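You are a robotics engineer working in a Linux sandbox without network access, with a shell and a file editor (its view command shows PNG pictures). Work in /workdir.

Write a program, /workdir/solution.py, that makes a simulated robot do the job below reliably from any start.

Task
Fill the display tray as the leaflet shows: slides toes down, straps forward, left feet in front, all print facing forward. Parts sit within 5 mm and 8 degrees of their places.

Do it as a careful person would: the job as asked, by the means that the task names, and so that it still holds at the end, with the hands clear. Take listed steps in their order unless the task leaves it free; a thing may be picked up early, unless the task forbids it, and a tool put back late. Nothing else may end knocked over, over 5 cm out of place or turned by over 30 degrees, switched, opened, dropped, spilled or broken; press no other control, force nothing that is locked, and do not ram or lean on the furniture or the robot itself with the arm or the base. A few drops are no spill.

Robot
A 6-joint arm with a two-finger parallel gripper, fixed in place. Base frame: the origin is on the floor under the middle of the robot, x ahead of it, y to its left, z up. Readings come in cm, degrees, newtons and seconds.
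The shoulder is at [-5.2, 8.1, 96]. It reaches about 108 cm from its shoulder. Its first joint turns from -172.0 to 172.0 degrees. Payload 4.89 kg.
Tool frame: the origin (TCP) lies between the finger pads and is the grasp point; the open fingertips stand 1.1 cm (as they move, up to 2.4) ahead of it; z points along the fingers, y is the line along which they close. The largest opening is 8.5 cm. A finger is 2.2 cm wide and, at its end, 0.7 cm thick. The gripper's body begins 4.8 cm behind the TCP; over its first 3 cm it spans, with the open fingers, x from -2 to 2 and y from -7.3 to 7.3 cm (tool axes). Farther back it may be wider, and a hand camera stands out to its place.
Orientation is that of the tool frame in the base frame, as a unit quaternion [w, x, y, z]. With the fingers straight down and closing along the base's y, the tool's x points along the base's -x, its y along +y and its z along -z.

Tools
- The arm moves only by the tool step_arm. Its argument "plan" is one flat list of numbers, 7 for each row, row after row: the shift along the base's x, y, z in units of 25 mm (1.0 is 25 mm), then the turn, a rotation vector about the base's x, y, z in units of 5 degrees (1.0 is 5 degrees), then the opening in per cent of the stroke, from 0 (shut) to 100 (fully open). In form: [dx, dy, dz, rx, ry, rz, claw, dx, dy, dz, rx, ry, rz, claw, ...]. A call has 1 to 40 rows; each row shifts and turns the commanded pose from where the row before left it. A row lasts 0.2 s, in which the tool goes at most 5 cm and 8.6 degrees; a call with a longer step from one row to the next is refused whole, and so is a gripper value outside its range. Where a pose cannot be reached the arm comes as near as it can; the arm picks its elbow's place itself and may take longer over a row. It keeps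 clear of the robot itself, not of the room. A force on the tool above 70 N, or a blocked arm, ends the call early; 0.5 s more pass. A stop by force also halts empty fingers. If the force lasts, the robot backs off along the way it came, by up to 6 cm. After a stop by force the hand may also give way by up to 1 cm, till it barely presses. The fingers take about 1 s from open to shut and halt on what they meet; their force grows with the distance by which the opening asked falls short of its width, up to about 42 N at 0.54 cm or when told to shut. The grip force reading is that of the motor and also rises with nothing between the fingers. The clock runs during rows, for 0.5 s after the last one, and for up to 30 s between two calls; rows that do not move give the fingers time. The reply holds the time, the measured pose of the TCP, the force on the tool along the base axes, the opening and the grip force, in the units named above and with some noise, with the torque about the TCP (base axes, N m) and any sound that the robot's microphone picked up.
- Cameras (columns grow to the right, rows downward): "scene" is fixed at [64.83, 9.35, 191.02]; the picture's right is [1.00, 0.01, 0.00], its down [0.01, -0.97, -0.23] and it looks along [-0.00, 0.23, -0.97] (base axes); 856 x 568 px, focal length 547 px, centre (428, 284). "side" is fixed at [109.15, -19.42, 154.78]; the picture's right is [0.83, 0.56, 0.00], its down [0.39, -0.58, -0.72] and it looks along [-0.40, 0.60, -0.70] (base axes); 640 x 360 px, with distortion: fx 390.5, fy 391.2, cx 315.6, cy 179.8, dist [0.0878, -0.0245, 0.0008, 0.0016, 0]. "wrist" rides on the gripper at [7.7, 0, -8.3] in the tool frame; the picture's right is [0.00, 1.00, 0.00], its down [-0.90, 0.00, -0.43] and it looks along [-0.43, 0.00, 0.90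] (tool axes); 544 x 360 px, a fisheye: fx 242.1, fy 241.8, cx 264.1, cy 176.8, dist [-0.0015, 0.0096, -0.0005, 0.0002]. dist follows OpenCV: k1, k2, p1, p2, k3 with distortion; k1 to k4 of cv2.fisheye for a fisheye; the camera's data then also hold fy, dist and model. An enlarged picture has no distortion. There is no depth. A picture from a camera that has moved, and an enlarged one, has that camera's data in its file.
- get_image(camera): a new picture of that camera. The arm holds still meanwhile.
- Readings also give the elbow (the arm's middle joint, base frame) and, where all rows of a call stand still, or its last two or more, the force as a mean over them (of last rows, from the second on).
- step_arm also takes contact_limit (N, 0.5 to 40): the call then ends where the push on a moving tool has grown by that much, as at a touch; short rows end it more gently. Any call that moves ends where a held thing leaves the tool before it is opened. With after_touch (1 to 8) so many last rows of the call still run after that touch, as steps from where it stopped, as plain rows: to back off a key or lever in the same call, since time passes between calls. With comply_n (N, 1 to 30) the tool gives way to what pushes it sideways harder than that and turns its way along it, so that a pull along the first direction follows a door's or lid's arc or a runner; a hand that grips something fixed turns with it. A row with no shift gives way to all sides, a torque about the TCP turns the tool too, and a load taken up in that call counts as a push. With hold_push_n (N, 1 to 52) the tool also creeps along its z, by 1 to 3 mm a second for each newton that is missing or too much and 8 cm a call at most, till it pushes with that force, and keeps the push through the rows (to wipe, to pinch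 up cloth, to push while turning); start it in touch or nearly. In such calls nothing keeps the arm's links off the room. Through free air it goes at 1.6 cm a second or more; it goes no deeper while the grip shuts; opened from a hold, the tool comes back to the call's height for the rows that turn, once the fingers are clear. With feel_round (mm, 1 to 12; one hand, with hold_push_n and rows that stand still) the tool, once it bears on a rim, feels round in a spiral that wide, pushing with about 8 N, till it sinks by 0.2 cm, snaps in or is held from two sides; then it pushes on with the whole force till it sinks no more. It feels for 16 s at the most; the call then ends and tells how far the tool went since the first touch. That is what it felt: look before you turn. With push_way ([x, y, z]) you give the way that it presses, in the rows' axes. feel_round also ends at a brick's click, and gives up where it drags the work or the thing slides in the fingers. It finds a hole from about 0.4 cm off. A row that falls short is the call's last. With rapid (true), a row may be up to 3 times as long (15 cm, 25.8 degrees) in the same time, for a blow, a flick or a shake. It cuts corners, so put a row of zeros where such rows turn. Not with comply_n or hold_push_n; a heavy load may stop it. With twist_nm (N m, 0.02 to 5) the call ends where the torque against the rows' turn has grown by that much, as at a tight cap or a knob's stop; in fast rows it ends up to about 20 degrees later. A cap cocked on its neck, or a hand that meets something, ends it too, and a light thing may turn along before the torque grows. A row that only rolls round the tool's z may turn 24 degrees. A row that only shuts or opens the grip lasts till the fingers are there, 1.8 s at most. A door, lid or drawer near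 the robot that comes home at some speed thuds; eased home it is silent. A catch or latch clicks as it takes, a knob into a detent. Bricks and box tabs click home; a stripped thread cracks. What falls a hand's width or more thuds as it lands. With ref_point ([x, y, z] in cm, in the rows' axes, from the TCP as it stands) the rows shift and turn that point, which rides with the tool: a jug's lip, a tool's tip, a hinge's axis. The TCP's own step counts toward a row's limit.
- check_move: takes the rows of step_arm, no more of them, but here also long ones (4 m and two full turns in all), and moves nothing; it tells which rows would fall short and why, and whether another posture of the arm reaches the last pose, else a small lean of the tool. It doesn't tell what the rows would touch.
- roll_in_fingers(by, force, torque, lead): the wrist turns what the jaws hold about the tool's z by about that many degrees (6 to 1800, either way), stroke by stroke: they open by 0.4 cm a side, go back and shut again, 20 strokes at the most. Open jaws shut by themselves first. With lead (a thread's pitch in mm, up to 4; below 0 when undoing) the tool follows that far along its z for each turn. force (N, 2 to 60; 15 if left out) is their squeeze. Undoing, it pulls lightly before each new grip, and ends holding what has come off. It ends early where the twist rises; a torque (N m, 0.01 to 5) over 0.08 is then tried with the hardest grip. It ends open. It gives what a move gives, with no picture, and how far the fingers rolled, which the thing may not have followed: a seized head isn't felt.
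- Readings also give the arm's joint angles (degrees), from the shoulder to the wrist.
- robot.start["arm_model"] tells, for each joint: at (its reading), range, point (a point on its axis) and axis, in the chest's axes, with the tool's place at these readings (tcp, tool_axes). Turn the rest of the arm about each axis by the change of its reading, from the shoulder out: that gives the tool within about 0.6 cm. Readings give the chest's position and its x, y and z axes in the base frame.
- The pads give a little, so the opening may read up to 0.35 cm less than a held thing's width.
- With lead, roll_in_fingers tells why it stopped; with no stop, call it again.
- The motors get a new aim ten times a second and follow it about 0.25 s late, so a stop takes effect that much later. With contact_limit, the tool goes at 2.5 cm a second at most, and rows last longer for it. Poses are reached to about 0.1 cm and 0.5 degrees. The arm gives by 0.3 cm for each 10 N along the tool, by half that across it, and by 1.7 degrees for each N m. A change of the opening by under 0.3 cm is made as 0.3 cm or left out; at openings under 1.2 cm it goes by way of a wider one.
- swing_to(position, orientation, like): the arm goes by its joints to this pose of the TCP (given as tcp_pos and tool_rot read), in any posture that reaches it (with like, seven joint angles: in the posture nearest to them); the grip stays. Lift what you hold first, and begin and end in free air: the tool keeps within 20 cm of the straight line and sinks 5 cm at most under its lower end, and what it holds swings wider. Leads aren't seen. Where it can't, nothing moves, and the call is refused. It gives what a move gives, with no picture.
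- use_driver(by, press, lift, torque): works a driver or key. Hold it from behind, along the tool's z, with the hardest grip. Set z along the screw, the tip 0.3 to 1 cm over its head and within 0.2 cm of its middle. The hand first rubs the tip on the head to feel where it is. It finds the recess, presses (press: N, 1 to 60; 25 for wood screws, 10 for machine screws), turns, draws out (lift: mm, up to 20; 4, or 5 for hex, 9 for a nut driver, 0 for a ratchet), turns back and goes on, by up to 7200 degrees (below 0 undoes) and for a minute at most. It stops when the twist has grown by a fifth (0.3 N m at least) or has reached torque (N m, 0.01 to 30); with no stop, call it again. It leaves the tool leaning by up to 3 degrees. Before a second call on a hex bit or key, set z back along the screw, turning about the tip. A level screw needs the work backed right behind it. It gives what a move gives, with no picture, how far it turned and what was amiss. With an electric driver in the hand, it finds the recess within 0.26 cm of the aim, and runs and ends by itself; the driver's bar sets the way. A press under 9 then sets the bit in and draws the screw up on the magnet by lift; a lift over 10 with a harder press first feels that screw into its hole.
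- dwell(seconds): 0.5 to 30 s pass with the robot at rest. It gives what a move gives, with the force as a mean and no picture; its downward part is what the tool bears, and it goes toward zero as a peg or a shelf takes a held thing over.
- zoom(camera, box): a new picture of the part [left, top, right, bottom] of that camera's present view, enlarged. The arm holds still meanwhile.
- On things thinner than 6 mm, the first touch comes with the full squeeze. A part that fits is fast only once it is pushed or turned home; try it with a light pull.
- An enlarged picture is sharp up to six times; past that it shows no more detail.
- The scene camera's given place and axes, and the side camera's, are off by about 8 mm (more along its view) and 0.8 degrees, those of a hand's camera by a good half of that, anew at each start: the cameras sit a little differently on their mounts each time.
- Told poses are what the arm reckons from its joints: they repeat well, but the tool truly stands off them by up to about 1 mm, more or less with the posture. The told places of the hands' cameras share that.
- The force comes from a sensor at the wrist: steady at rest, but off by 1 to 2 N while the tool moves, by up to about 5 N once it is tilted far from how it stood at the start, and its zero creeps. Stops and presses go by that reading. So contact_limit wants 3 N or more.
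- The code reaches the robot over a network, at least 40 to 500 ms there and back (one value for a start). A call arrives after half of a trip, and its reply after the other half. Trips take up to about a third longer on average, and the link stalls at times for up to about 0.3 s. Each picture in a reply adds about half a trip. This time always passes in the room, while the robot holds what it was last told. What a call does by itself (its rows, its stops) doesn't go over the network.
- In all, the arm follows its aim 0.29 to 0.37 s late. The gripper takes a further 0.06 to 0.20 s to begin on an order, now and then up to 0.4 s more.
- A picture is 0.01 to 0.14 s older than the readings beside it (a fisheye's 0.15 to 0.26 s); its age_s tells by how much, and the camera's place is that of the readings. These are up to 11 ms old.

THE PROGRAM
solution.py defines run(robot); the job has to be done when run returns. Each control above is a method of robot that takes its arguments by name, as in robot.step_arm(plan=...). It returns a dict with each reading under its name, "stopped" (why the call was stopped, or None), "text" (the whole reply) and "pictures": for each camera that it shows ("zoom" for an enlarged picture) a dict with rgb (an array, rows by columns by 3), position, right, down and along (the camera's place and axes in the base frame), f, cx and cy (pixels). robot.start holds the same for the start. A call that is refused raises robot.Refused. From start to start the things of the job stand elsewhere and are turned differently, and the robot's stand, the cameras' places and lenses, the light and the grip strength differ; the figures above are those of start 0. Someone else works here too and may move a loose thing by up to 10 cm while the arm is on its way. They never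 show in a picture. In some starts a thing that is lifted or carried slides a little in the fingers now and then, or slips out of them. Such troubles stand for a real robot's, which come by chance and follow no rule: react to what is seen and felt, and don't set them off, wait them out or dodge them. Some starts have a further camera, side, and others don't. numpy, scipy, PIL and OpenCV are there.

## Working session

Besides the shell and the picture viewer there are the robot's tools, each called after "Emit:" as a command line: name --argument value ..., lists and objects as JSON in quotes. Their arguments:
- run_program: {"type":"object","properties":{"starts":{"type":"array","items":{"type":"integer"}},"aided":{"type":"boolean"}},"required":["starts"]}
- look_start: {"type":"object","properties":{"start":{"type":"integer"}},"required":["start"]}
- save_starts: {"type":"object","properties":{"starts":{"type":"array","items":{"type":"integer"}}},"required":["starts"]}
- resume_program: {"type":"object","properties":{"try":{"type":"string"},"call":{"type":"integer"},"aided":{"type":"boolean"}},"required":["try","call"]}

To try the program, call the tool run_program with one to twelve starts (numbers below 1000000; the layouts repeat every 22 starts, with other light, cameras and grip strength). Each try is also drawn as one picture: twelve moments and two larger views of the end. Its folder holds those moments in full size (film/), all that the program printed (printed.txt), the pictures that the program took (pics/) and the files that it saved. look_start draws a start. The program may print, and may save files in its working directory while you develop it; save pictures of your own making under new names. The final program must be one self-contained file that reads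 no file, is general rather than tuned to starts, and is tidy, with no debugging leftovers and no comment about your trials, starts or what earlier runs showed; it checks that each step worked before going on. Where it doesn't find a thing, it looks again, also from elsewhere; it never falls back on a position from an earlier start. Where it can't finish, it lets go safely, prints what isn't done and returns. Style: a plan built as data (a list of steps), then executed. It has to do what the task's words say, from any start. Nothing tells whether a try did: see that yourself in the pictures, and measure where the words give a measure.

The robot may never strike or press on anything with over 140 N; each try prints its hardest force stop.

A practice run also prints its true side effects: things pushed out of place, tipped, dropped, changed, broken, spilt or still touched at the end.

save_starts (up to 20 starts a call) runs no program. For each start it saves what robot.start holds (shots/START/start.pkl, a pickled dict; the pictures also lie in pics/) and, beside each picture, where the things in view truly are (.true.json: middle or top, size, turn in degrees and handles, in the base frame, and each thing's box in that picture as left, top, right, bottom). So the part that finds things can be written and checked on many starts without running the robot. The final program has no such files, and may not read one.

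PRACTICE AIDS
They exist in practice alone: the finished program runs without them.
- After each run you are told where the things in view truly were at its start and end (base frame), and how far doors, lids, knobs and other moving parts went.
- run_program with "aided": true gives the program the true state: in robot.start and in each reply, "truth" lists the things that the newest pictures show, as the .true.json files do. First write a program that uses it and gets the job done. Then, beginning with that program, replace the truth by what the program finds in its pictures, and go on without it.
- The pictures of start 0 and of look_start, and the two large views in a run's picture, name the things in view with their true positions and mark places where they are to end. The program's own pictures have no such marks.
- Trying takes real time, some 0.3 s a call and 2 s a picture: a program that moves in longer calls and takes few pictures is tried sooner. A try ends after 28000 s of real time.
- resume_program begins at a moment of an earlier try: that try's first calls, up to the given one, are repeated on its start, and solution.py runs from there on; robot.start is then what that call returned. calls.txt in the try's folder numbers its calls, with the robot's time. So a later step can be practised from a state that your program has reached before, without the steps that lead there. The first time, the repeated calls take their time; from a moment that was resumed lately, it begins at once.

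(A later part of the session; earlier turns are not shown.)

```bash
cd /workdir; cat src/b_vision.py
```

```text
# --------------------------------------------------------------------------------------- vision

# Limits of sqrt(red) - sqrt(green) and of sqrt(blue) - sqrt(green), with the wood as white balance.
COLOURS = {
    "blue": [(-9, -0.4, 0.6, 9)], "pink": [(1.3, 4.0, -0.6, 1.05)], "green": [(-9, -0.2, -9, -1.1)],
    "orange": [(2.15, 4.4, -9, -1.8), (0.6, 4.4, -9, -2.85)], "purple": [(0.25, 2.1, 1.05, 9)],
    "red": [(3.7, 12, -2.3, 1.0)], "wood": [(0.65, 2.35, -2.9, -0.95)], "grey": [(-0.45, 0.95, -1.2, 0.45)],
}
WOOD_TINT = np.array([0.27, 0.0, -0.40])         # log of red, green and blue over green


@dataclass
class Camera:
    """What is learnt about a camera: the error of its mount, and its white balance."""
    error: np.ndarray = field(default_factory=lambda: np.zeros(6))
    gain: np.ndarray = field(default_factory=lambda: np.ones(3, np.float32))

    def balance(self, views):
        pixels = np.log(np.vstack([view.rgb[::3, ::3].reshape(-1, 3) for view in views]) + 4)
        tint = pixels - pixels[:, [1]]
        wood = tint[np.all(abs(tint - WOOD_TINT) < (0.2, 1, 0.22), axis=1)]
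        if len(wood) > 500:
            self.gain = np.exp(WOOD_TINT - np.median(wood, axis=0)).astype(np.float32)


class View:
    """An undistorted picture with its camera's pose. A picture from the hand also has the tool's."""

    def __init__(self, picture, camera, tool=None, gap=None):
        self.rgb = cv2.GaussianBlur(picture["rgb"].astype(np.float32), (0, 0), 0.7)
        self.focal, self.centre = picture["f"], np.array([picture["cx"], picture["cy"]]) - 0.5
        axes = Rotation.from_matrix(np.array([picture[k] for k in ("right", "down", "along")]).T).as_matrix()
        self.told = frame(picture["position"] if tool is None else apply(tool, CAMERA), axes)
        self.camera, self.tool, self._channels = camera, tool, {}
        self.free = np.ones(self.rgb.shape[:2], np.uint8)
        if tool is not None:
            self._mask_hand(gap)

    @property
    def pose(self):
        return self.told @ nudge(self.camera.error)

    def pixels(self, local):
        """Where points, given in the camera's frame, lie in the picture."""
        return self.focal * local[..., :2] / np.maximum(local[..., 2:], 0.5) + self.centre

    def _mask_hand(self, gap):
        tip, pad = fingertip(gap), gap / 2
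        finger = [corners((-1.1, pad, tip - 3.8), (1.1, pad + 0.9, tip)),
                  np.vstack([corners((-1.4, pad + 0.2, tip - 3.2), (1.4, pad + 1.7, tip - 3.2)),
                             corners((-2, min(pad, 1), -6), (2, 6.6, -6))])]
        for part in finger + [part * (1, -1, 1) for part in finger] + [corners((-3, -4.5, -8), (3, 4.5, -4.4))]:
            shape = self.pixels(apply(inv(self.pose) @ self.tool, part))
            cv2.fillConvexPoly(self.free, cv2.convexHull(np.round(shape).astype(np.int32)), 0)

    def channel(self, name):
        """A picture of one quality: how well a colour is met, brightness, thin bright lines or all hues."""
        if name not in self._channels:
            root = np.sqrt(self.rgb * self.camera.gain)
            red, green, blue = np.moveaxis(root, 2, 0)
            if name in COLOURS:
                a, b = red - green, blue - green
                inside = [np.min([a - a0, a1 - a, b - b0, b1 - b], axis=0) for a0, a1, b0, b1 in COLOURS[name]]
                image = np.clip(0.5 + np.max(inside, axis=0) / 0.7, 0, 1)
            elif name == "bright":
                image = root.mean(2) / 1.5
            elif name == "rim":
                image = np.maximum(blue - 0.7 * red, 1.5) / 1.2
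            elif name == "line":
                size = 2 * int(0.5 * self.focal / (at(self.pose)[2] - TABLE - 8)) + 3
                hill = cv2.morphologyEx(self.channel("bright"), cv2.MORPH_TOPHAT, np.ones((size, size)))
                image = np.tanh(2.5 * hill) * self.channel("wood")
            elif name == "plain":
                lines = self.line_distances.min(0)
                image = self.channel("wood") * np.clip(lines / 6, 0, 1)
            else:
                image = np.dstack([root.mean(2) / 1.5, (red - green) / 1.5, (blue - green) / 1.5])
            self._channels[name] = np.ascontiguousarray(image, np.float32)
        return self._channels[name]

    @cached_property
    def line_distances(self):
        """For each of eight directions, the pixels' distance from the nearest straight edge that runs that way."""
        bright, _, blue = np.moveaxis(self.channel("hues"), 2, 0)
        finder = cv2.createLineSegmentDetector(cv2.LSD_REFINE_NONE, 0.7, 0.6, 1.1)
        found = [finder.detect(np.clip(image, 0, 255).astype(np.uint8))[0] for image in (24 * bright, 150 + 50 * blue)]
        sheets = np.ones((8, *bright.shape), np.uint8)
        for start, end in (line.reshape(2, 2) for lines in found if lines is not None for line in lines):
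            if norm(end - start) > 12:
                for k in (-0.5, 0.5):
                    cv2.line(sheets[round(bearing(end - start) / 22.5 + k) % 8], *np.int32(np.round([start, end])), 0)
        return np.array([cv2.distanceTransform(sheet, cv2.DIST_L2, 3) for sheet in sheets])

    def flattened(self, image, plane, half, step):
        """The image laid onto a plane, as a square map round the plane's origin, with rows along y."""
        local = inv(self.pose) @ plane @ shift(-half * step, -half * step)
        lens = np.array([[self.focal, 0, self.centre[0]], [0, self.focal, self.centre[1]], [0, 0, 1]])
        mapping = lens @ np.c_[local[:3, :2] * step, at(local)]
        size = 2 * half + 1
        flat = cv2.warpPerspective(image, mapping, (size, size), flags=cv2.INTER_LINEAR | cv2.WARP_INVERSE_MAP)
        return flat * (np.add.outer(np.arange(size) * mapping[2, 1], np.arange(size) * mapping[2, 0]) > -mapping[2, 2])


def plan_view(views, name, plane, half, step):
    """The mean of the views' channel on a plane, and how many of them show each spot."""
    total = sum(view.flattened(view.channel(name) * view.free, plane, half, step) for view in views)
    count = sum(view.flattened(view.free.astype(np.float32), plane, half, step) for view in views)
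    return total / np.maximum(count, 1), count


def scan(views, pattern, centre, radius, yaws, step, count=1):
    """The best (score, pose) on the table for a pattern of level patches.

    A patch is (channel, height, x0, x1, y0, y1, weight), and adds its weighted mean to the score.
    """
    inner = int(radius / step)
    half = inner + int(max(np.hypot(max(map(abs, p[2:4])), max(map(abs, p[4:6]))) for p in pattern) / step) + 2
    maps = {key: plan_view(views, key[0], shift(centre[0], centre[1], TABLE + key[1]), half, step)[0]
            for key in {patch[:2] for patch in pattern}}
    found = []
    for yaw in yaws:
        spin = cv2.getRotationMatrix2D((half, half), float(yaw), 1)
        sums = {key: cv2.integral(cv2.warpAffine(image, spin, image.shape), sdepth=cv2.CV_32F)
                for key, image in maps.items()}
        score = np.zeros((2 * inner + 1,) * 2, np.float32)
        for patch in pattern:
            x0, x1, y0, y1 = (half - inner + round(v / step) + k for v, k in zip(patch[2:6], (0, 1, 0, 1)))
            a, b, c, d = (sums[patch[:2]][y:y + len(score), x:x + len(score)] for y in (y0, y1) for x in (x0, x1))
            score += (d - b - c + a) * (patch[6] / ((x1 - x0) * (y1 - y0)))
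        for _ in range(count):
            _, best, _, spot = cv2.minMaxLoc(score)
            offset = (np.array(spot) - inner) * step
            found.append((best, shift(centre[0], centre[1], TABLE) @ turn(Z, yaw) @ shift(*offset)))
            cv2.circle(score, spot, int(3 / step), -9, -1)
    kept = []
    for best, pose in sorted(found, key=lambda item: -item[0]):
        if all(norm(at(pose) - at(other)) > 3 for _, other in kept):
            kept.append((best, pose))
    return kept[:count]


def edge(start, end, out, step=0.4):
    """Marks along a straight edge: rows of a point, the edge's way and the way out of the thing."""
    start, end = np.array(start, float), np.array(end, float)
    count = max(2, round(norm(end - start) / step))
    points = start + (np.arange(count)[:, None] + 0.5) / count * (end - start)
    return np.c_[points, np.tile(np.r_[unit(end - start), out], (count, 1))]


def strip(start, end, across, width=0.3, step=0.4):
    """Marks along both sides of a narrow face."""
    return np.vstack([edge(start + side * across * width / 2, end + side * across * width / 2, side * across, step)
                      for side in (-1, 1)])


def outline(parts, eye, step=0.3):
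    """Marks along the outline of a union of convex parts, as seen from eye."""
    ahead = unit(np.vstack(parts).mean(0) - eye)
    first = unit(np.cross(ahead, np.eye(3)[np.argmin(abs(ahead))]))
    axes = np.c_[first, np.cross(ahead, first), ahead]

    def flat(points):
        local = (points - eye) @ axes
        return local[:, :2] / np.maximum(local[:, 2:], 0.5)

    rings = [part[cv2.convexHull(flat(part).astype(np.float32), returnPoints=False)[:, 0]] for part in parts]
    marks = []
    for ring in rings:
        sides = np.roll(ring, -1, 0) - ring
        ends = np.cumsum(norm(np.cross(sides, unit(ring - eye)), axis=1))
        starts, along = np.r_[0, ends[:-1]], np.arange(step / 2, ends[-1], step)
        k = np.searchsorted(ends, along)
        points = ring[k] + sides[k] * ((along - starts[k]) / (ends[k] - starts[k]))[:, None]
        out = unit(np.cross(sides[k], points - eye))
        probes, clear = flat(points + 0.05 * out), np.ones(len(k), bool)
        for other in rings:
            shape = flat(other)
            way, offset = np.roll(shape, -1, 0) - shape, probes[:, None] - shape
            clear &= np.any(way[:, 0] * offset[..., 1] - way[:, 1] * offset[..., 0] < 0, axis=1)
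        marks.append(np.c_[points, unit(sides[k]), out][clear])
    return np.vstack(marks)


def free_share(eye, points, boxes):
    """How far along the way from eye to each point the first box is met; 1 where none is."""
    share = np.ones(len(points))
    for pose, low, high in boxes:
        start, end = apply(inv(pose), eye), apply(inv(pose), points)
        times = (np.array([low, high])[:, None] - start) / (end - start + 1e-9)
        enter, leave = np.maximum(times.min(0).max(1), 0), times.max(0).min(1)
        share = np.where(enter < leave, np.minimum(share, enter), share)
    return share


def unhidden(cues, boxes):
    """The cues without the marks that lie behind boxes, which are given in the same frame."""
    return lambda eye: [(name, marks[free_share(eye, marks[:, :3], boxes) == 1]) for name, marks in cues(eye)]


def find_edges(view, name, local, marks, reach):
    """Look across each mark for a drop of the channel (for "hues": any change) within reach.

    Returns, for the marks in sight, their points, the edges' pixels, the normals, the pixels per cm
    and whether an edge was found.
    """
    points = apply(local, marks[:, :3])
    spot = view.pixels(points)
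    way = unit(view.pixels(points + 0.02 * marks[:, 3:6] @ local[:3, :3].T) - spot)
    normal = way[:, ::-1] * (-1, 1)
    outer = view.pixels(points + 0.02 * marks[:, 6:9] @ local[:3, :3].T) - spot
    normal *= np.where(np.sum(outer * normal, axis=1, keepdims=True) < 0, -1, 1)
    shown = (points[:, 2] > 3) & (map_coordinates(view.free, spot[:, ::-1].T, order=0) > 0)
    points, spot, way, normal = points[shown], spot[shown], way[shown], normal[shown]
    scale = view.focal / points[:, 2]
    if not len(points):
        return marks[shown, :3], spot, normal, scale, scale > 0
    ticks = np.arange(-12, 13)
    pitch = np.maximum(reach * scale, 2.5) / 9
    lines = (spot[:, None] + (pitch[:, None] * ticks)[..., None] * normal[:, None]).astype(np.float32)
    profile = sum(cv2.remap(view.channel(name), lines + np.float32(k * way[:, None]), None, cv2.INTER_LINEAR,
                            borderMode=cv2.BORDER_REPLICATE) for k in (-2, -1, 0, 1, 2)) / 5
    drop = profile[:, :-4] - profile[:, 4:]
    drop = norm(drop, axis=2) if drop.ndim == 3 else drop
    peak = (drop[:, 1:-1] >= drop[:, :-2]) & (drop[:, 1:-1] > drop[:, 2:])
    k = np.argmax(np.sqrt(np.maximum(drop[:, 1:-1], 0)) * peak * np.exp(-0.5 * (ticks[3:-3] / 8) ** 2), axis=1)
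    before, top, after = (drop[np.arange(len(k)), k + j] for j in range(3))
    offset = ticks[3:-3][k] + np.clip(0.5 * (before - after) / np.minimum(before - 2 * top + after, -1e-6), -1, 1)
    found = peak[np.arange(len(k)), k] & (top > 0.1)
    return marks[shown, :3], spot + (offset * pitch)[:, None] * normal, normal, scale, found


def adjust(views, cues, placing, spread, reaches):
    """Vary numbers, from 0 and within their spread, till a model's edges lie on those in the views.

    placing(numbers, view) gives the model's pose in the camera's frame, and cues(eye) its pairs of
    channel and marks. Returns the numbers, and the share of the marks that then lie on an edge.
    """
    spread = np.array(spread, float)
    numbers, loose = np.zeros(len(spread)), np.flatnonzero(spread)
    for reach in reaches:
        groups = []
        for view in views:
            local = placing(numbers, view)
            rows = [find_edges(view, name, local, marks, reach) for name, marks in cues(at(inv(local)))]
            groups.append([np.concatenate(column) for column in zip(*rows)])
        scale, found = (np.concatenate([group[k] for group in groups]) for k in (3, 4))

        def misses(values):
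            return np.concatenate([np.sum((view.pixels(apply(placing(values, view), points)) - edges) * normal, axis=1)
                                   for view, (points, edges, normal, _, _) in zip(views, groups)])

        miss = misses(numbers)
        slope = np.array([(misses(numbers + 1e-3 * np.eye(len(spread))[k]) - miss) / 1e-3 for k in loose]).T
        width, change = np.maximum(0.45 * reach * scale, 1.0), np.zeros(len(loose))
        for _ in range(4):
            weight = found / (1 + ((miss + slope @ change) / width) ** 2) ** 2 / (2 * width) ** 2
            stiffness = slope.T @ (slope * weight[:, None]) + np.diag(spread[loose] ** -2)
            change = -np.linalg.solve(stiffness, slope.T @ (weight * miss) + numbers[loose] / spread[loose] ** 2)
        numbers[loose] += change
    close = found & (abs(miss + slope @ change) < np.maximum(0.08 * scale, 1.0))
    return numbers, close.sum() / max(len(close), 30)


def fit(views, cues, pose, spread, reaches=(0.8, 0.5, 0.3, 0.2, 0.12, 0.12), held=False):
    """Refine the pose of a thing, in the room or (held) in the tool's frame. Also gives the share that fits."""
    start = {view: inv(view.pose) @ (view.tool @ pose if held else pose) for view in views}
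    numbers, share = adjust(views, cues, lambda values, view: start[view] @ nudge(values), spread, reaches)
    return pose @ nudge(numbers), share


def share_of(result):
    return result[1]


@dataclass
class Appearance:
    """What a thing looks like, however it lies.

    A patch is a channel and the points that have it. A coloured thing has patches on it and, as others,
    patches beside it. A card has patches on its front, others on its back, and marks along its edges.
    """
    patches: list
    others: list
    marks: np.ndarray = None


class Hunt:
    """Finds a thing that may lie in any pose, by scoring random poses and varying the best ones further."""

    # poses kept, rounds, cm and degrees of change, pixels by which edges may be off
    STAGES = ((2500, 10, 2.0, 16, 11), (800, 25, 1.2, 10, 7), (250, 50, 0.7, 6, 4), (80, 80, 0.35, 3, 2.5))

    def __init__(self, appearance, views, boxes, decoys):
        """Nothing is sought behind the boxes, nor in line with the decoys, which are boxes too."""
        self.appearance, self.views, self.depths = appearance, views, []
        self.body = np.vstack([points for _, points in appearance.patches])
        self.random = np.random.default_rng(0)
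        for view in views:
            rows, columns = view.free.shape
            rays = (grid(range(1, rows, 3), range(1, columns, 3))[:, ::-1] - view.centre) / view.focal
            eye, far = at(view.pose), apply(view.pose, 100 * np.c_[rays, np.ones(len(rays))])
            depth = 100 * free_share(eye, far, boxes) * (free_share(eye, far, decoys) == 1)
            depth = cv2.resize(depth.reshape((rows + 1) // 3, -1), (columns, rows), interpolation=cv2.INTER_NEAREST)
            self.depths.append(np.pad((depth * view.free)[1:-1, 1:-1], 1))

    def evidence(self, view, depth, poses, slack):
        """How much one view speaks for each pose. Hidden points add nothing."""
        local, thing = (inv(view.pose) @ poses).astype(np.float32), self.appearance

        def project(points):
            points = points.astype(np.float32) @ local[:, :3, :3].transpose(0, 2, 1) + local[:, None, :3, 3]
            spot = view.pixels(points)
            column, row = np.moveaxis(np.clip(spot + 0.5, 0, np.array(depth.shape[::-1]) - 1).astype(int), 2, 0)
            return spot, (row, column), points[..., 2] < depth[row, column] + 0.7

        def area(patches, usual):
            return np.hstack([(view.channel(name)[index] - usual) * shown
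                              for name, points in patches for _, index, shown in [project(points)]]).mean(1)

        if thing.marks is None:
            return area(thing.patches, 0.4) - 0.6 * area(thing.others, 0)
        facing = np.sum(local[:, :3, 1] * unit(local[:, :3, 3]), axis=1)
        face = np.where(facing > 0, area(thing.patches, 0.9), area(thing.others, 0.9))
        spot, (row, column), shown = project(thing.marks[:, :3])
        way = project(thing.marks[:, :3] + thing.marks[:, 3:6])[0] - spot
        sheet = np.round(bearing(np.moveaxis(way, 2, 0)) / 22.5).astype(int) % 8
        near = 1 / (1 + (view.line_distances[sheet, row, column] / slack) ** 2)
        edges = np.mean((near - 0.3) * shown * np.minimum(norm(way, axis=2) / 5, 1), axis=1)
        return edges + face * np.minimum(2 * abs(facing), 0.8)

    def score(self, poses, slack=2.5):
        return np.mean([self.evidence(*pair, poses, slack) for pair in zip(self.views, self.depths)], axis=0)

    def varied(self, poses, reach, angle):
        """Each pose shifted and turned about its middle at random, and kept over the table."""
        change = self.random.normal(size=(len(poses), 6)) * self.random.uniform(0.1, 1, (len(poses), 6))
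        poses, middle = poses.copy(), self.body.mean(0)
        places = poses[:, :3, :3] @ middle + poses[:, :3, 3] + reach * change[:, :3]
        poses[:, :3, :3] = poses[:, :3, :3] @ Rotation.from_rotvec(angle * change[:, 3:], degrees=True).as_matrix()
        poses[:, :3, 3] = places - poses[:, :3, :3] @ middle
        poses[:, 2, 3] = np.maximum(poses[:, 2, 3], TABLE - (poses[:, 2, :3] @ self.body.T).min(1))
        return poses

    def best(self, seeds, count):
        """The best poses that differ from each other, starting near the seeds and far round them."""
        seeds = np.array(seeds)[np.arange(15000) % len(seeds)]
        poses = np.vstack([self.varied(seeds, *spread) for spread in ((2, 15), (6, 60), (10, 150), (16, 150))])
        scores = np.hstack([self.score(batch, 12) for batch in np.split(poses, 20)])
        for keep, rounds, reach, angle, slack in self.STAGES:
            poses = poses[np.argsort(-scores)[:keep]]
            scores = self.score(poses, slack)
            for _ in range(rounds):
                trials = self.varied(poses, reach, angle)
                gains = self.score(trials, slack) - scores
                poses[gains > 0], scores = trials[gains > 0], scores + np.maximum(gains, 0)
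        found = []
        for pose in poses[np.argsort(-scores)]:
            if all(abs(apply(pose, self.body) - apply(other, self.body)).max() > 2 for other in found):
                found.append(pose)
        return found[:count]
```

```bash
cd /workdir; cat src/c_things.py src/d_cell.py
```

```text
# --------------------------------------------------------------------------------------- things

TABLE = 74.0
ON_TABLE = (3, 3, 0, 0, 0, 15)                   # spread of a pose that only slides and turns

# The tray's origin lies on the table under its middle, with x to the right and y to the rear.
TRAY_X, TRAY_Y, WALL, RIM, BACK_RIM, FLOOR = 13.75, 6.1, 0.3, 10.1, 11.3, 0.4
TRAY_PARTS = [corners((-TRAY_X, -TRAY_Y, 0), (TRAY_X, TRAY_Y, RIM)),
              corners((WALL - TRAY_X, TRAY_Y - WALL, 0), (TRAY_X - WALL, TRAY_Y, BACK_RIM))]
TRAY_WALLS = [((-TRAY_X, y0, 0), (TRAY_X, y1, z)) for y0, y1, z in
              ((-TRAY_Y, TRAY_Y, FLOOR), (-TRAY_Y, WALL - TRAY_Y, RIM), (5.1, 5.4, RIM), (TRAY_Y - WALL, TRAY_Y, BACK_RIM))]
TRAY_WALLS += [((x, -TRAY_Y, 0), (x + WALL, TRAY_Y, RIM)) for x in (-TRAY_X, TRAY_X - WALL)]
TRAY_RIM = np.vstack(
    [strip(np.array([-13, y, z]), np.array([13, y, z]), Y) for y, z in ((-5.95, RIM), (5.25, RIM), (5.95, BACK_RIM))]
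    + [strip(np.array([x, -5.6, RIM]), np.array([x, 4.9, RIM]), X, step=0.25) for x in (-13.6, 13.6)])
TRAY_PATTERN = [("blue", z, -13.5, 13.5, -5.9, 5.9, 0.3) for z in (1, RIM)]
TRAY_PATTERN += [("blue", z, -13.5, 13.5, -6.1, -5.8, 0.15) for z in (1, RIM - 0.5)]
TRAY_PATTERN += [("blue", RIM, *side, 0.1) for side in ((-13.7, -13.4, -6, 6), (13.4, 13.7, -6, 6))]
TRAY_PATTERN += [("blue", BACK_RIM - 0.3, -13.5, 13.5, 5.7, 6.0, 0.1)]
TRAY_PATTERN += [("blue", z, *side, -0.1) for z in (1, RIM) for side in
                 ((-15.5, -14.2, -6, 6), (14.2, 15.5, -6, 6), (-13, 13, -8, -6.6), (-13, 13, 7.2, 8.5))]


def tray_outline(eye):
    return [("blue", outline(TRAY_PARTS, eye, 0.5))]


def tray_rim(eye):
    return [("rim", TRAY_RIM)]


# A slide's origin lies under its middle, with y toward the toe. Rows of a right sole: y, left and right side.
SOLE = np.array([(-7.43, -0.4, 0.4), (-7.2, -1.1, 1.05), (-6.9, -1.55, 1.5), (-6.5, -1.85, 1.8), (-6, -2.05, 2.0),
                 (-5, -2.2, 2.17), (-3, -2.2, 2.2), (-1.3, -2.33, 2.33), (0, -2.55, 2.5), (2, -2.9, 2.78),
                 (3.5, -2.97, 2.8), (5, -2.9, 2.6), (6, -2.62, 2.22), (6.5, -2.35, 1.9), (7, -1.85, 1.4),
                 (7.28, -1.35, 0.9), (7.45, -0.65, 0.25)])


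def slide_parts(foot):
    """The heel, the forefoot and the strap as convex parts."""
    rim = np.vstack([SOLE[:, [2, 0]], SOLE[::-1, [1, 0]]])
    inward = unit(np.roll(rim, -1, 0) - np.roll(rim, 1, 0))[:, ::-1] * (-1, 1)
    spring = 0.055 * np.maximum(rim[:, 1] - 4.3, 0) ** 2
    rings = np.array([np.c_[rim + inset * inward, z + spring] for z, inset in
                      ((0.05, 0.6), (0.45, 0.22), (0.9, 0.02), (1.35, 0), (1.7, 0.13), (1.95, 0.4))])
    arc = np.radians(np.arange(0, 181, 15))
    rise = np.sin(arc) ** 0.8
    strap = np.vstack([np.c_[x + half * np.cos(arc), y + lean * rise, 1.6 + (top - 1.6) * rise] for x, half, y, lean, top in
                       ((0, 2.38, -1.3, 0.45, 4.72), (-0.08, 2.78, 4.1, -0.35, 3.55))])
    parts = [rings[:, rim[:, 1] <= -3].reshape(-1, 3), rings[:, abs(rim[:, 1] + 2) < 1.1].reshape(-1, 3),
             rings[:, rim[:, 1] > -2].reshape(-1, 3), strap]
    return [part * (1 if foot == "right" else -1, 1, 1) for part in parts]


SLIDE_PARTS = {foot: slide_parts(foot) for foot in ("left", "right")}


def slide_pattern(colour):
    inside = [(-1.8, 1.8, -7, -1.5, 0.45), (-2.4, 2.4, -1.5, 6.5, 0.55)]
    outside = [(-3.6, -2.8, -7, -2), (2.8, 3.6, -7, -2), (-4.4, -3.6, 0, 7), (3.6, 4.4, 0, 7), (-2, 2, -9, -8),
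               (-2, 2, 8, 9)]
    return [(colour, 1.7, *patch) for patch in inside] + [(colour, 1.7, *patch, -0.12) for patch in outside]


def slide_cues(colour, foot):
    return lambda eye: [(colour, outline(SLIDE_PARTS[foot], eye))]


def slide_appearance(colour, foot):
    rim = np.vstack([SOLE[[0, 3, 5, 7, 9, 11, 13, 16]][:, [side, 0]] for side in (1, 2)])
    rim = np.c_[rim, np.zeros(len(rim))] * (1 if foot == "right" else -1, 1, 1)
    inside = [0.95 * rim + 0.5 * Z, 0.95 * rim + 1.6 * Z, SLIDE_PARTS[foot][3][2::2] - 0.15 * Z]
    beside = [rim * (1.4, 1.15, 1) + Z, grid([0], [-6, -3, 6.5], [-2, 5]), grid([-3, 3], [1], [-1.5, 5.5])]
    return Appearance([(colour, np.vstack(inside))], [(colour, np.vstack(beside))])


def read_foot(view, pose):
    """How well the print on a slide's heel matches each of the two words."""
    def sharpened(image):
        return image - cv2.GaussianBlur(image, (0, 0), 4)

    heel = sharpened(view.flattened(view.channel("bright"), pose @ shift(0, -5.8, 1.4), 50, 0.04)[::-1])
    match = {}
    for foot, size in (("left", (56, 16)), ("right", (57, 13))):
        word = cv2.putText(np.zeros((120, 500), np.uint8), foot.upper(), (20, 100), cv2.FONT_HERSHEY_SIMPLEX, 3, 255, 11)
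        x, y, w, h = cv2.boundingRect(word)
        word = cv2.resize(word[y:y + h, x:x + w].astype(np.float32), size, interpolation=cv2.INTER_AREA)
        word = -cv2.GaussianBlur(np.pad(word, ((1, 1), (0, 0))), (0, 0), 0.8)[:, 7:-7]
        match[foot] = cv2.matchTemplate(heel[32:70, 18:83], sharpened(word), cv2.TM_CCOEFF_NORMED).max()
    return match


# Cards, clips and the star stand upright: the origin is the middle of the top edge, x runs along it
# and the print faces -y.
LONG, SHORT, HEADER = 13.4, 5.4, 13.3            # half lengths
DIVIDER_HEIGHT, HEADER_HEIGHT, STAND = 9.5, 16.55, 0.5
COLUMN, RACK_PITCH, DIVIDER_Y = 6.8, 3.5, -0.35
LONG_SLOTS, SHORT_SLOTS = [(x, -0.6, -4.7) for x in (-COLUMN, 0, COLUMN)], [(0, -4.8, -8.9)]


def card_ring(half, height, cut):
    """The corners of a card, in order. Those at the top are cut off."""
    side = np.array([(half - cut, 0, 0), (half, 0, -cut), (half, 0, -height)])
    return np.vstack([side, side[::-1] * (-1, 1, 1)])


def card_appearance(ring, slots, front=None):
    """Slots are rows of x and the heights of their two ends."""
    half, _, bottom = ring[2]
    marks = [edge(a, b, Y, 2.2 + half / 12) for a, b in zip(ring, np.roll(ring, -1, 0)) if norm(b - a) > 1]
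    marks += [edge((x, 0, a), (x, 0, b), Y, 1.5) for x, a, b in slots]
    plain = [("plain", grid(half * np.array([-0.88, -0.63, -0.25, 0.25, 0.63, 0.88]), [0],
                            bottom * np.array([0.12, 0.37, 0.63, 0.88])))]
    return Appearance(front or plain, plain, np.vstack(marks))


def card_cues(ring, slots, printed):
    """All the edges of a card that lies in the open."""
    body = np.vstack([ring - 0.15 * Y, ring + 0.15 * Y])
    marks = [strip(np.array([x, 0, a]), np.array([x, 0, b]), X, 0.34, 0.25) for x, a, b in slots]
    return lambda eye: [("hues", np.vstack([outline([body], eye, 0.4), *marks]))] + (header_print(eye) if printed else [])


def card_ends(half, eye, top, bottom):
    """Marks along the upright edges of a card, between two heights."""
    marks = outline([corners((-half, -0.15, bottom), (half, 0.15, top))], eye, 0.15)
    return marks[(marks[:, 2] > bottom + 0.01) & (abs(marks[:, 0]) > half - 0.01)]


def divider_cues(half, depth=7.0):
    top = strip(-X * (half - 0.2), X * (half - 0.2), Y)

    def cues(eye):
        marks = [card_ends(half, eye, 0, -depth)]
        if half == LONG and abs(eye[1]) > 6:
            marks += [strip(np.array([x, 0, -1.0]), np.array([x, 0, -3.5]), X, 0.34, 0.3) for x in (-COLUMN, 0, COLUMN)]
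        return [("bright", top), ("hues", np.vstack(marks))]
    return cues


def divider_pattern(half, rows=(0,)):
    height, share = STAND + DIVIDER_HEIGHT, 1 / len(rows)
    patches = [(-half, half, -0.1, 0.1, 1), (-half, half, -0.7, -0.4, -0.5), (-half, half, 0.4, 0.7, -0.5),
               (-half - 2, -half - 0.4, -0.1, 0.1, -0.15), (half + 0.4, half + 2, -0.1, 0.1, -0.15)]
    return [("line", height, x0, x1, y + y0, y + y1, weight * share) for y in rows for x0, x1, y0, y1, weight in patches]


HEADER_PATTERN = [("red", 14.2, -6, 6, -0.3, 0.3, 1.2), ("blue", 5.5, -12.5, 12.5, -0.3, 0.3, 0.2),
                  ("blue", 7.2, -12.5, 12.5, -0.3, 0.3, 0.3)]
HEADER_PATTERN += [("grey", z, -12.5, 12.5, -0.2, 0.2, 0.2) for z in (9.9, 12.3, 16.3)]
HEADER_PATTERN += [(name, z, x - 0.5, x + 0.5, -0.3, 0.3, weight) for side in (-1, 1) for name, z, x, weight in
                   (("blue", 7.2, side * 12.4, 0.1), ("blue", 7.2, side * 14, -0.1), ("red", 14.2, side * 8.3, -0.3))]


def wave(height, swing, crest, period):
    x = np.arange(-12.8, 13, 0.4)
    points = np.c_[x, np.full_like(x, -0.15), height + swing * np.cos(2 * np.pi * (x - crest) / period)]
    way = unit(np.gradient(points, axis=0))
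    return np.c_[points, way, np.cross(way, Y)]


HEADER_FRONT = [("grey", grid([-11.5, -9, 9, 11.5], [0], [-1.4, -4, -6.8])),
                ("blue", grid([-12, -7, -2.3, 2.3, 7, 12], [0], [-11, -15.2]))]
HEADER_TOP = strip(-X * 11.8, X * 11.8, Y)
HEADER_WAVES = np.vstack([wave(-8.15, 0.4, 2.2, 8.87), wave(-9.7, 0.3, 5.0, 6.65)])
HEADER_LOGO = np.vstack([edge((-6.6, -0.15, -1.9), (-6.6, -0.15, -4), -X, 0.15),
                         edge((6.65, -0.15, -2.9), (6.65, -0.15, -4), X, 0.15)])


def header_print(eye):
    return [("hues", HEADER_WAVES), ("red", HEADER_LOGO)] if eye[1] < -3.5 else []


def header_cues(eye):
    sides = card_ends(HEADER, eye, -1.3, -10.5)
    return [("hues", np.vstack([HEADER_TOP, sides[sides[:, 2] < -1.4]]))] + header_print(eye)


# The origin of a clip, and of the star, is the top of the block that joins its legs.
CLIP_HALF, CLIP_BLOCK, CLIP_ON_RAIL, RAIL_PITCH, STAR_MIDDLE, STAR_RADIUS = 1.8, 0.4, 4.6, 5.5, 1.85, 2.25


def clip_body(half):
    return np.array([(x, y, z) for x in (-half, half) for y, z in ((-0.35, 0), (0.35, 0), (0.35, -2.2), (-0.35, -3))])


STAR_PARTS = [clip_body(1.0)] + [
    np.array([(r * np.sin(np.radians(a)), y, STAR_MIDDLE + r * np.cos(np.radians(a))) for y in (-0.15, 0.15)
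              for r, a in ((0, 0), (1.75, k - 18), (STAR_RADIUS, k), (1.75, k + 18))]) for k in range(0, 360, 36)]


def clip_parts(colour):
    return STAR_PARTS if colour == "red" else [clip_body(CLIP_HALF)]


def clip_cues(colour):
    return lambda eye: [(colour, outline(clip_parts(colour), eye, 0.12))]


def clip_appearance(colour):
    body, *rays = clip_parts(colour)
    inside, beside = ([body.mean(0) + share * (body - body.mean(0)) for share in shares] for shares in
                      ((0.9, 0.5), ((1.5, 1, 0.6), (1.5, 1, 1.5))))
    if rays:
        ring = np.array([ray[2] for ray in rays]) * (1, 0, 1) - STAR_MIDDLE * Z
        inside.append(0.8 * ring + STAR_MIDDLE * Z)
        beside = [beside[0], 1.3 * ring[ring[:, 2] > -1] + STAR_MIDDLE * Z]
    return Appearance([(colour, np.vstack(inside))], [(colour, np.vstack(beside))])


def clip_pattern(colour):
    half, top = 1.0 if colour == "red" else CLIP_HALF, CLIP_ON_RAIL
    pattern = [(top - 0.3, 0.2 - half, half - 0.2, -0.2, 0.2, 0.5), (top - 2.4, 0.2 - half, half - 0.2, -0.4, -0.2, 0.5),
               (top - 4, -half, half, -0.9, -0.4, -0.3)]
    pattern += [(top - 1.5, x - 0.5, x + 0.5, -0.3, 0.1, -0.25) for x in (-half - 0.9, half + 0.9)]
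    if colour == "red":
        pattern += [(top + 3.0, -1, 1, -0.1, 0.1, 0.3), (top + 0.8, -1.5, 1.5, -0.1, 0.1, 0.3)]
    pattern += [(top + (4.6 if colour == "red" else 0), -half, half, 0.9, 1.8, -0.3)]
    return [(colour, *patch) for patch in pattern]


CLIP_FACE = np.vstack([edge((-1.7, -0.35, -3), (1.7, -0.35, -3), -Z, 0.12)]
                      + [edge((side * CLIP_HALF, -0.35, -0.7), (side * CLIP_HALF, -0.35, -2.9), side * X, 0.12)
                         for side in (-1, 1)])

# The leaflet leans back from the middle of its lower edge.
LEAFLET_BOUNDS = [((-22.5, 0.55 * z - 0.5, 0), (22.5, 24, z + 4)) for z in range(0, 25, 4)]
LEAFLET_PATTERN = [("wood", 0, -21, 21, -2.5, -0.5, 1), ("grey", 0, -21, 21, 0.5, 2.5, 1), ("wood", 9, -20, 20, 4, 6, -1),
                   ("grey", 0, -30, -22.5, 0.5, 2.5, -0.7), ("grey", 0, -21, -17, 0.5, 2.5, 0.4),
                   ("blue", 9, -20, 20, 4, 12, 2)]

# What the leaflet shows, in the tray's frame.
COLUMNS = {"pink": -1.5 * COLUMN, "green": -0.5 * COLUMN, "orange": 0.5 * COLUMN, "purple": 1.5 * COLUMN}
SHORT_SIDES = {"left": -1, "middle": 0, "right": 1}
SOLE_Y = {"right": 4.82, "left": -0.75}          # where the soles stand: right feet behind, left feet in front
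SLOT_Y, SLOT_FLOOR, STAR_X = 5.6, 5.6, 10.1


# ------------------------------------------------------------------------------ moving and looking

TABLE_BOX = (shift(z=TABLE), np.array([-200, -200, -9]), np.array([200, 200, 0]))


def dip(tool, *gaps):
    """How far the arm has to rise for the hand, at these openings, to stay clear of the table."""
    balls = np.vstack([np.r_[hand_balls(gap), np.c_[fingertips(gap), np.zeros(8)]] for gap in gaps])
    return max(0, 0.15 - clearance(tool, balls, [TABLE_BOX]))


class Thing:
    """Boxes that the arm keeps off. A thing stands on the table, or rides on another or on the arm."""

    def __init__(self, cell, *bounds):
        self.cell, self.bounds = cell, np.array(bounds, float)
        self.base = self.local = None
        cell.things.append(self)

    @property
    def pose(self):
        return self.local if self.base is None else self.base.pose @ self.local

    def locate(self, pose, base=None):
        self.base, self.local = base, pose if base is None else inv(base.pose) @ pose

    def boxes(self, seen_from=np.eye(4)):
        return [(inv(seen_from) @ self.pose, *box) for box in self.bounds]

    def points(self, step):
        return np.vstack([grid(*(span(a, b, step) for a, b in zip(*box))) for box in self.bounds])

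    def height_at(self, pose):
        """How high over the table its lowest point is at this pose."""
        return apply(pose, self.points(99))[:, 2].min() - TABLE


class Cell:
    """The arm, its cameras and what is known to stand round it."""

    def __init__(self, robot):
        self.robot, self.arm = robot, Arm(robot)
        self.wrist, self.overhead = Camera(), Camera()
        self.things = []

    @property
    def held(self):
        return next((thing for thing in self.things if thing.base is self.arm), None)

    def obstacles(self, *but, seen_from=np.eye(4)):
        but = (self.held, *but)
        return [box for thing in self.things if thing.local is not None and thing not in but
                for box in thing.boxes(seen_from)]

    def balls(self, gap):
        """Balls that cover the hand and what it holds."""
        if not self.held:
            return hand_balls(gap)
        points = apply(self.held.local, self.held.points(3.0))
        return np.vstack([hand_balls(self.arm.width), np.c_[points, np.full(len(points), 0.3)]])

    def room(self, tool, gap, *but):
        """How far the empty hand and the arm are, at this pose, from all but the given things."""
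        return clearance(tool, hand_balls(gap), self.obstacles(*but)) if reachable(tool) else -99

    def travel(self, goal, gap=STROKE):
        """Go to a pose over whatever stands in between. An empty hand opens to gap on the way."""
        arm = self.arm
        arm.gap = arm.gap if self.held else gap
        balls, start = self.balls(max(gap, min(arm.width, STROKE))), arm.pose
        boxes = self.obstacles() + [TABLE_BOX]
        at_ends = min(2.5, clearance(start, balls, boxes), clearance(goal, balls, boxes))
        routes = []
        for level in range(0 if norm(at(goal) - at(start)) < 12 else 18, 50, 4):
            up, down = ([pose] + [drawn_in(shift(z=rise) @ pose)
                                  for rise in span(0, max(0, TABLE + level - at(pose)[2]), 3.5)[1:]]
                        for pose in (start, goal))
            across = sweep_round(up[-1], down[-1])
            lack = max(wanted - clearance(pose, balls, boxes)
                       for poses, wanted in ((up + down, at_ends), (across, 2.5)) for pose in poses)
            routes.append((lack, up[1:] + across + down[-2::-1]))
            if lack < 0.1:
                break
        self.go(min(routes, key=lambda item: item[0])[1])

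    def go(self, poses):
        if not self.arm.follow(poses):
            raise Trouble(f"the arm did not get through ({self.arm.stopped})")

    def rise(self, height, step=2.0):
        self.go([drawn_in(pose, 0.4) for pose in straight(self.arm.pose, shift(z=height) @ self.arm.pose, step)])

    def lower(self, *goals, limit=5.0):
        """Go down through the poses, or till the hand meets something. Returns the height that is left."""
        legs = zip((self.arm.pose, *goals), goals)
        self.arm.follow([pose for leg in legs for pose in straight(*leg, 0.5)], touch=limit)
        return at(self.arm.pose)[2] - at(goals[-1])[2]

    def snap(self, target, radius):
        """A picture from the hand of a point's surroundings."""
        local = apply(inv(self.arm.pose @ shift(*CAMERA) @ turn(Y, -CAMERA_TILT) @ turn(Z, 90)), target)
        lens = self.robot.start["pictures"]["wrist"]
        size = np.array(lens["rgb"].shape[1::-1])
        half = np.clip(lens["f"] * np.arctan(radius / norm(local)), 45, size[1] / 2 - 1)
        spot = (lens["cx"], lens["cy"]) + lens["f"] * np.arctan2(norm(local[:2]), local[2]) * unit(local[:2])
        spot = np.clip(spot, half, size - half)
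        reply = self.robot.zoom(camera="wrist", box=[float(v) for v in (*(spot - half), *(spot + half))])
        return View(reply["pictures"]["zoom"], self.wrist, self.arm.pose, self.arm.width)

    def look(self, target, azimuth, pitch, distance, radius, roll=0.0):
        """Point the hand's camera at a target along an azimuth, pitch away from straight down."""
        place = target + distance * apply(turn(Z, azimuth) @ turn(Y, -pitch), Z)
        for _ in range(60):
            ahead, back = unit(target - place), -heading(azimuth + roll)
            back = unit(back - ahead * (back @ ahead))
            tool = frame(place, np.c_[back, np.cross(ahead, back), ahead]) @ turn(Y, 13) @ shift(*-CAMERA)
            if solve_arm(tool)[1] < 1:
                place = place - outward(place)
            elif solve_arm(tool)[0][1] < JOINT_RANGE[1, 0]:
                place = place + 2 * outward(place)
            elif not reachable(tool):
                azimuth += 10 if solve_arm(tool)[0][5] > 0 else -10
                place = place + outward(place)
            elif clearance(tool, self.balls(STROKE), self.obstacles()) < 3:
                place = place + 1.5 * Z
            else:
                self.travel(tool)
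                return self.snap(target, radius)
        raise Trouble("there is no place to look from")

    def look_down(self, target, distance, radius):
        return self.look(target, bearing(outward(target)), 8, distance, radius)

    def look_about(self, target, azimuths, pitch, distance, radius):
        """Views of a point from above and from several sides."""
        return [self.look(target, bearing(outward(target)) + azimuth, pitch if azimuth else 5, distance, radius)
                for azimuth in azimuths]

    def look_overhead(self):
        rows, columns = self.robot.start["pictures"]["scene"]["rgb"].shape[:2]
        return View(self.robot.zoom(camera="scene", box=[0, 0, columns, rows])["pictures"]["zoom"], self.overhead)
```

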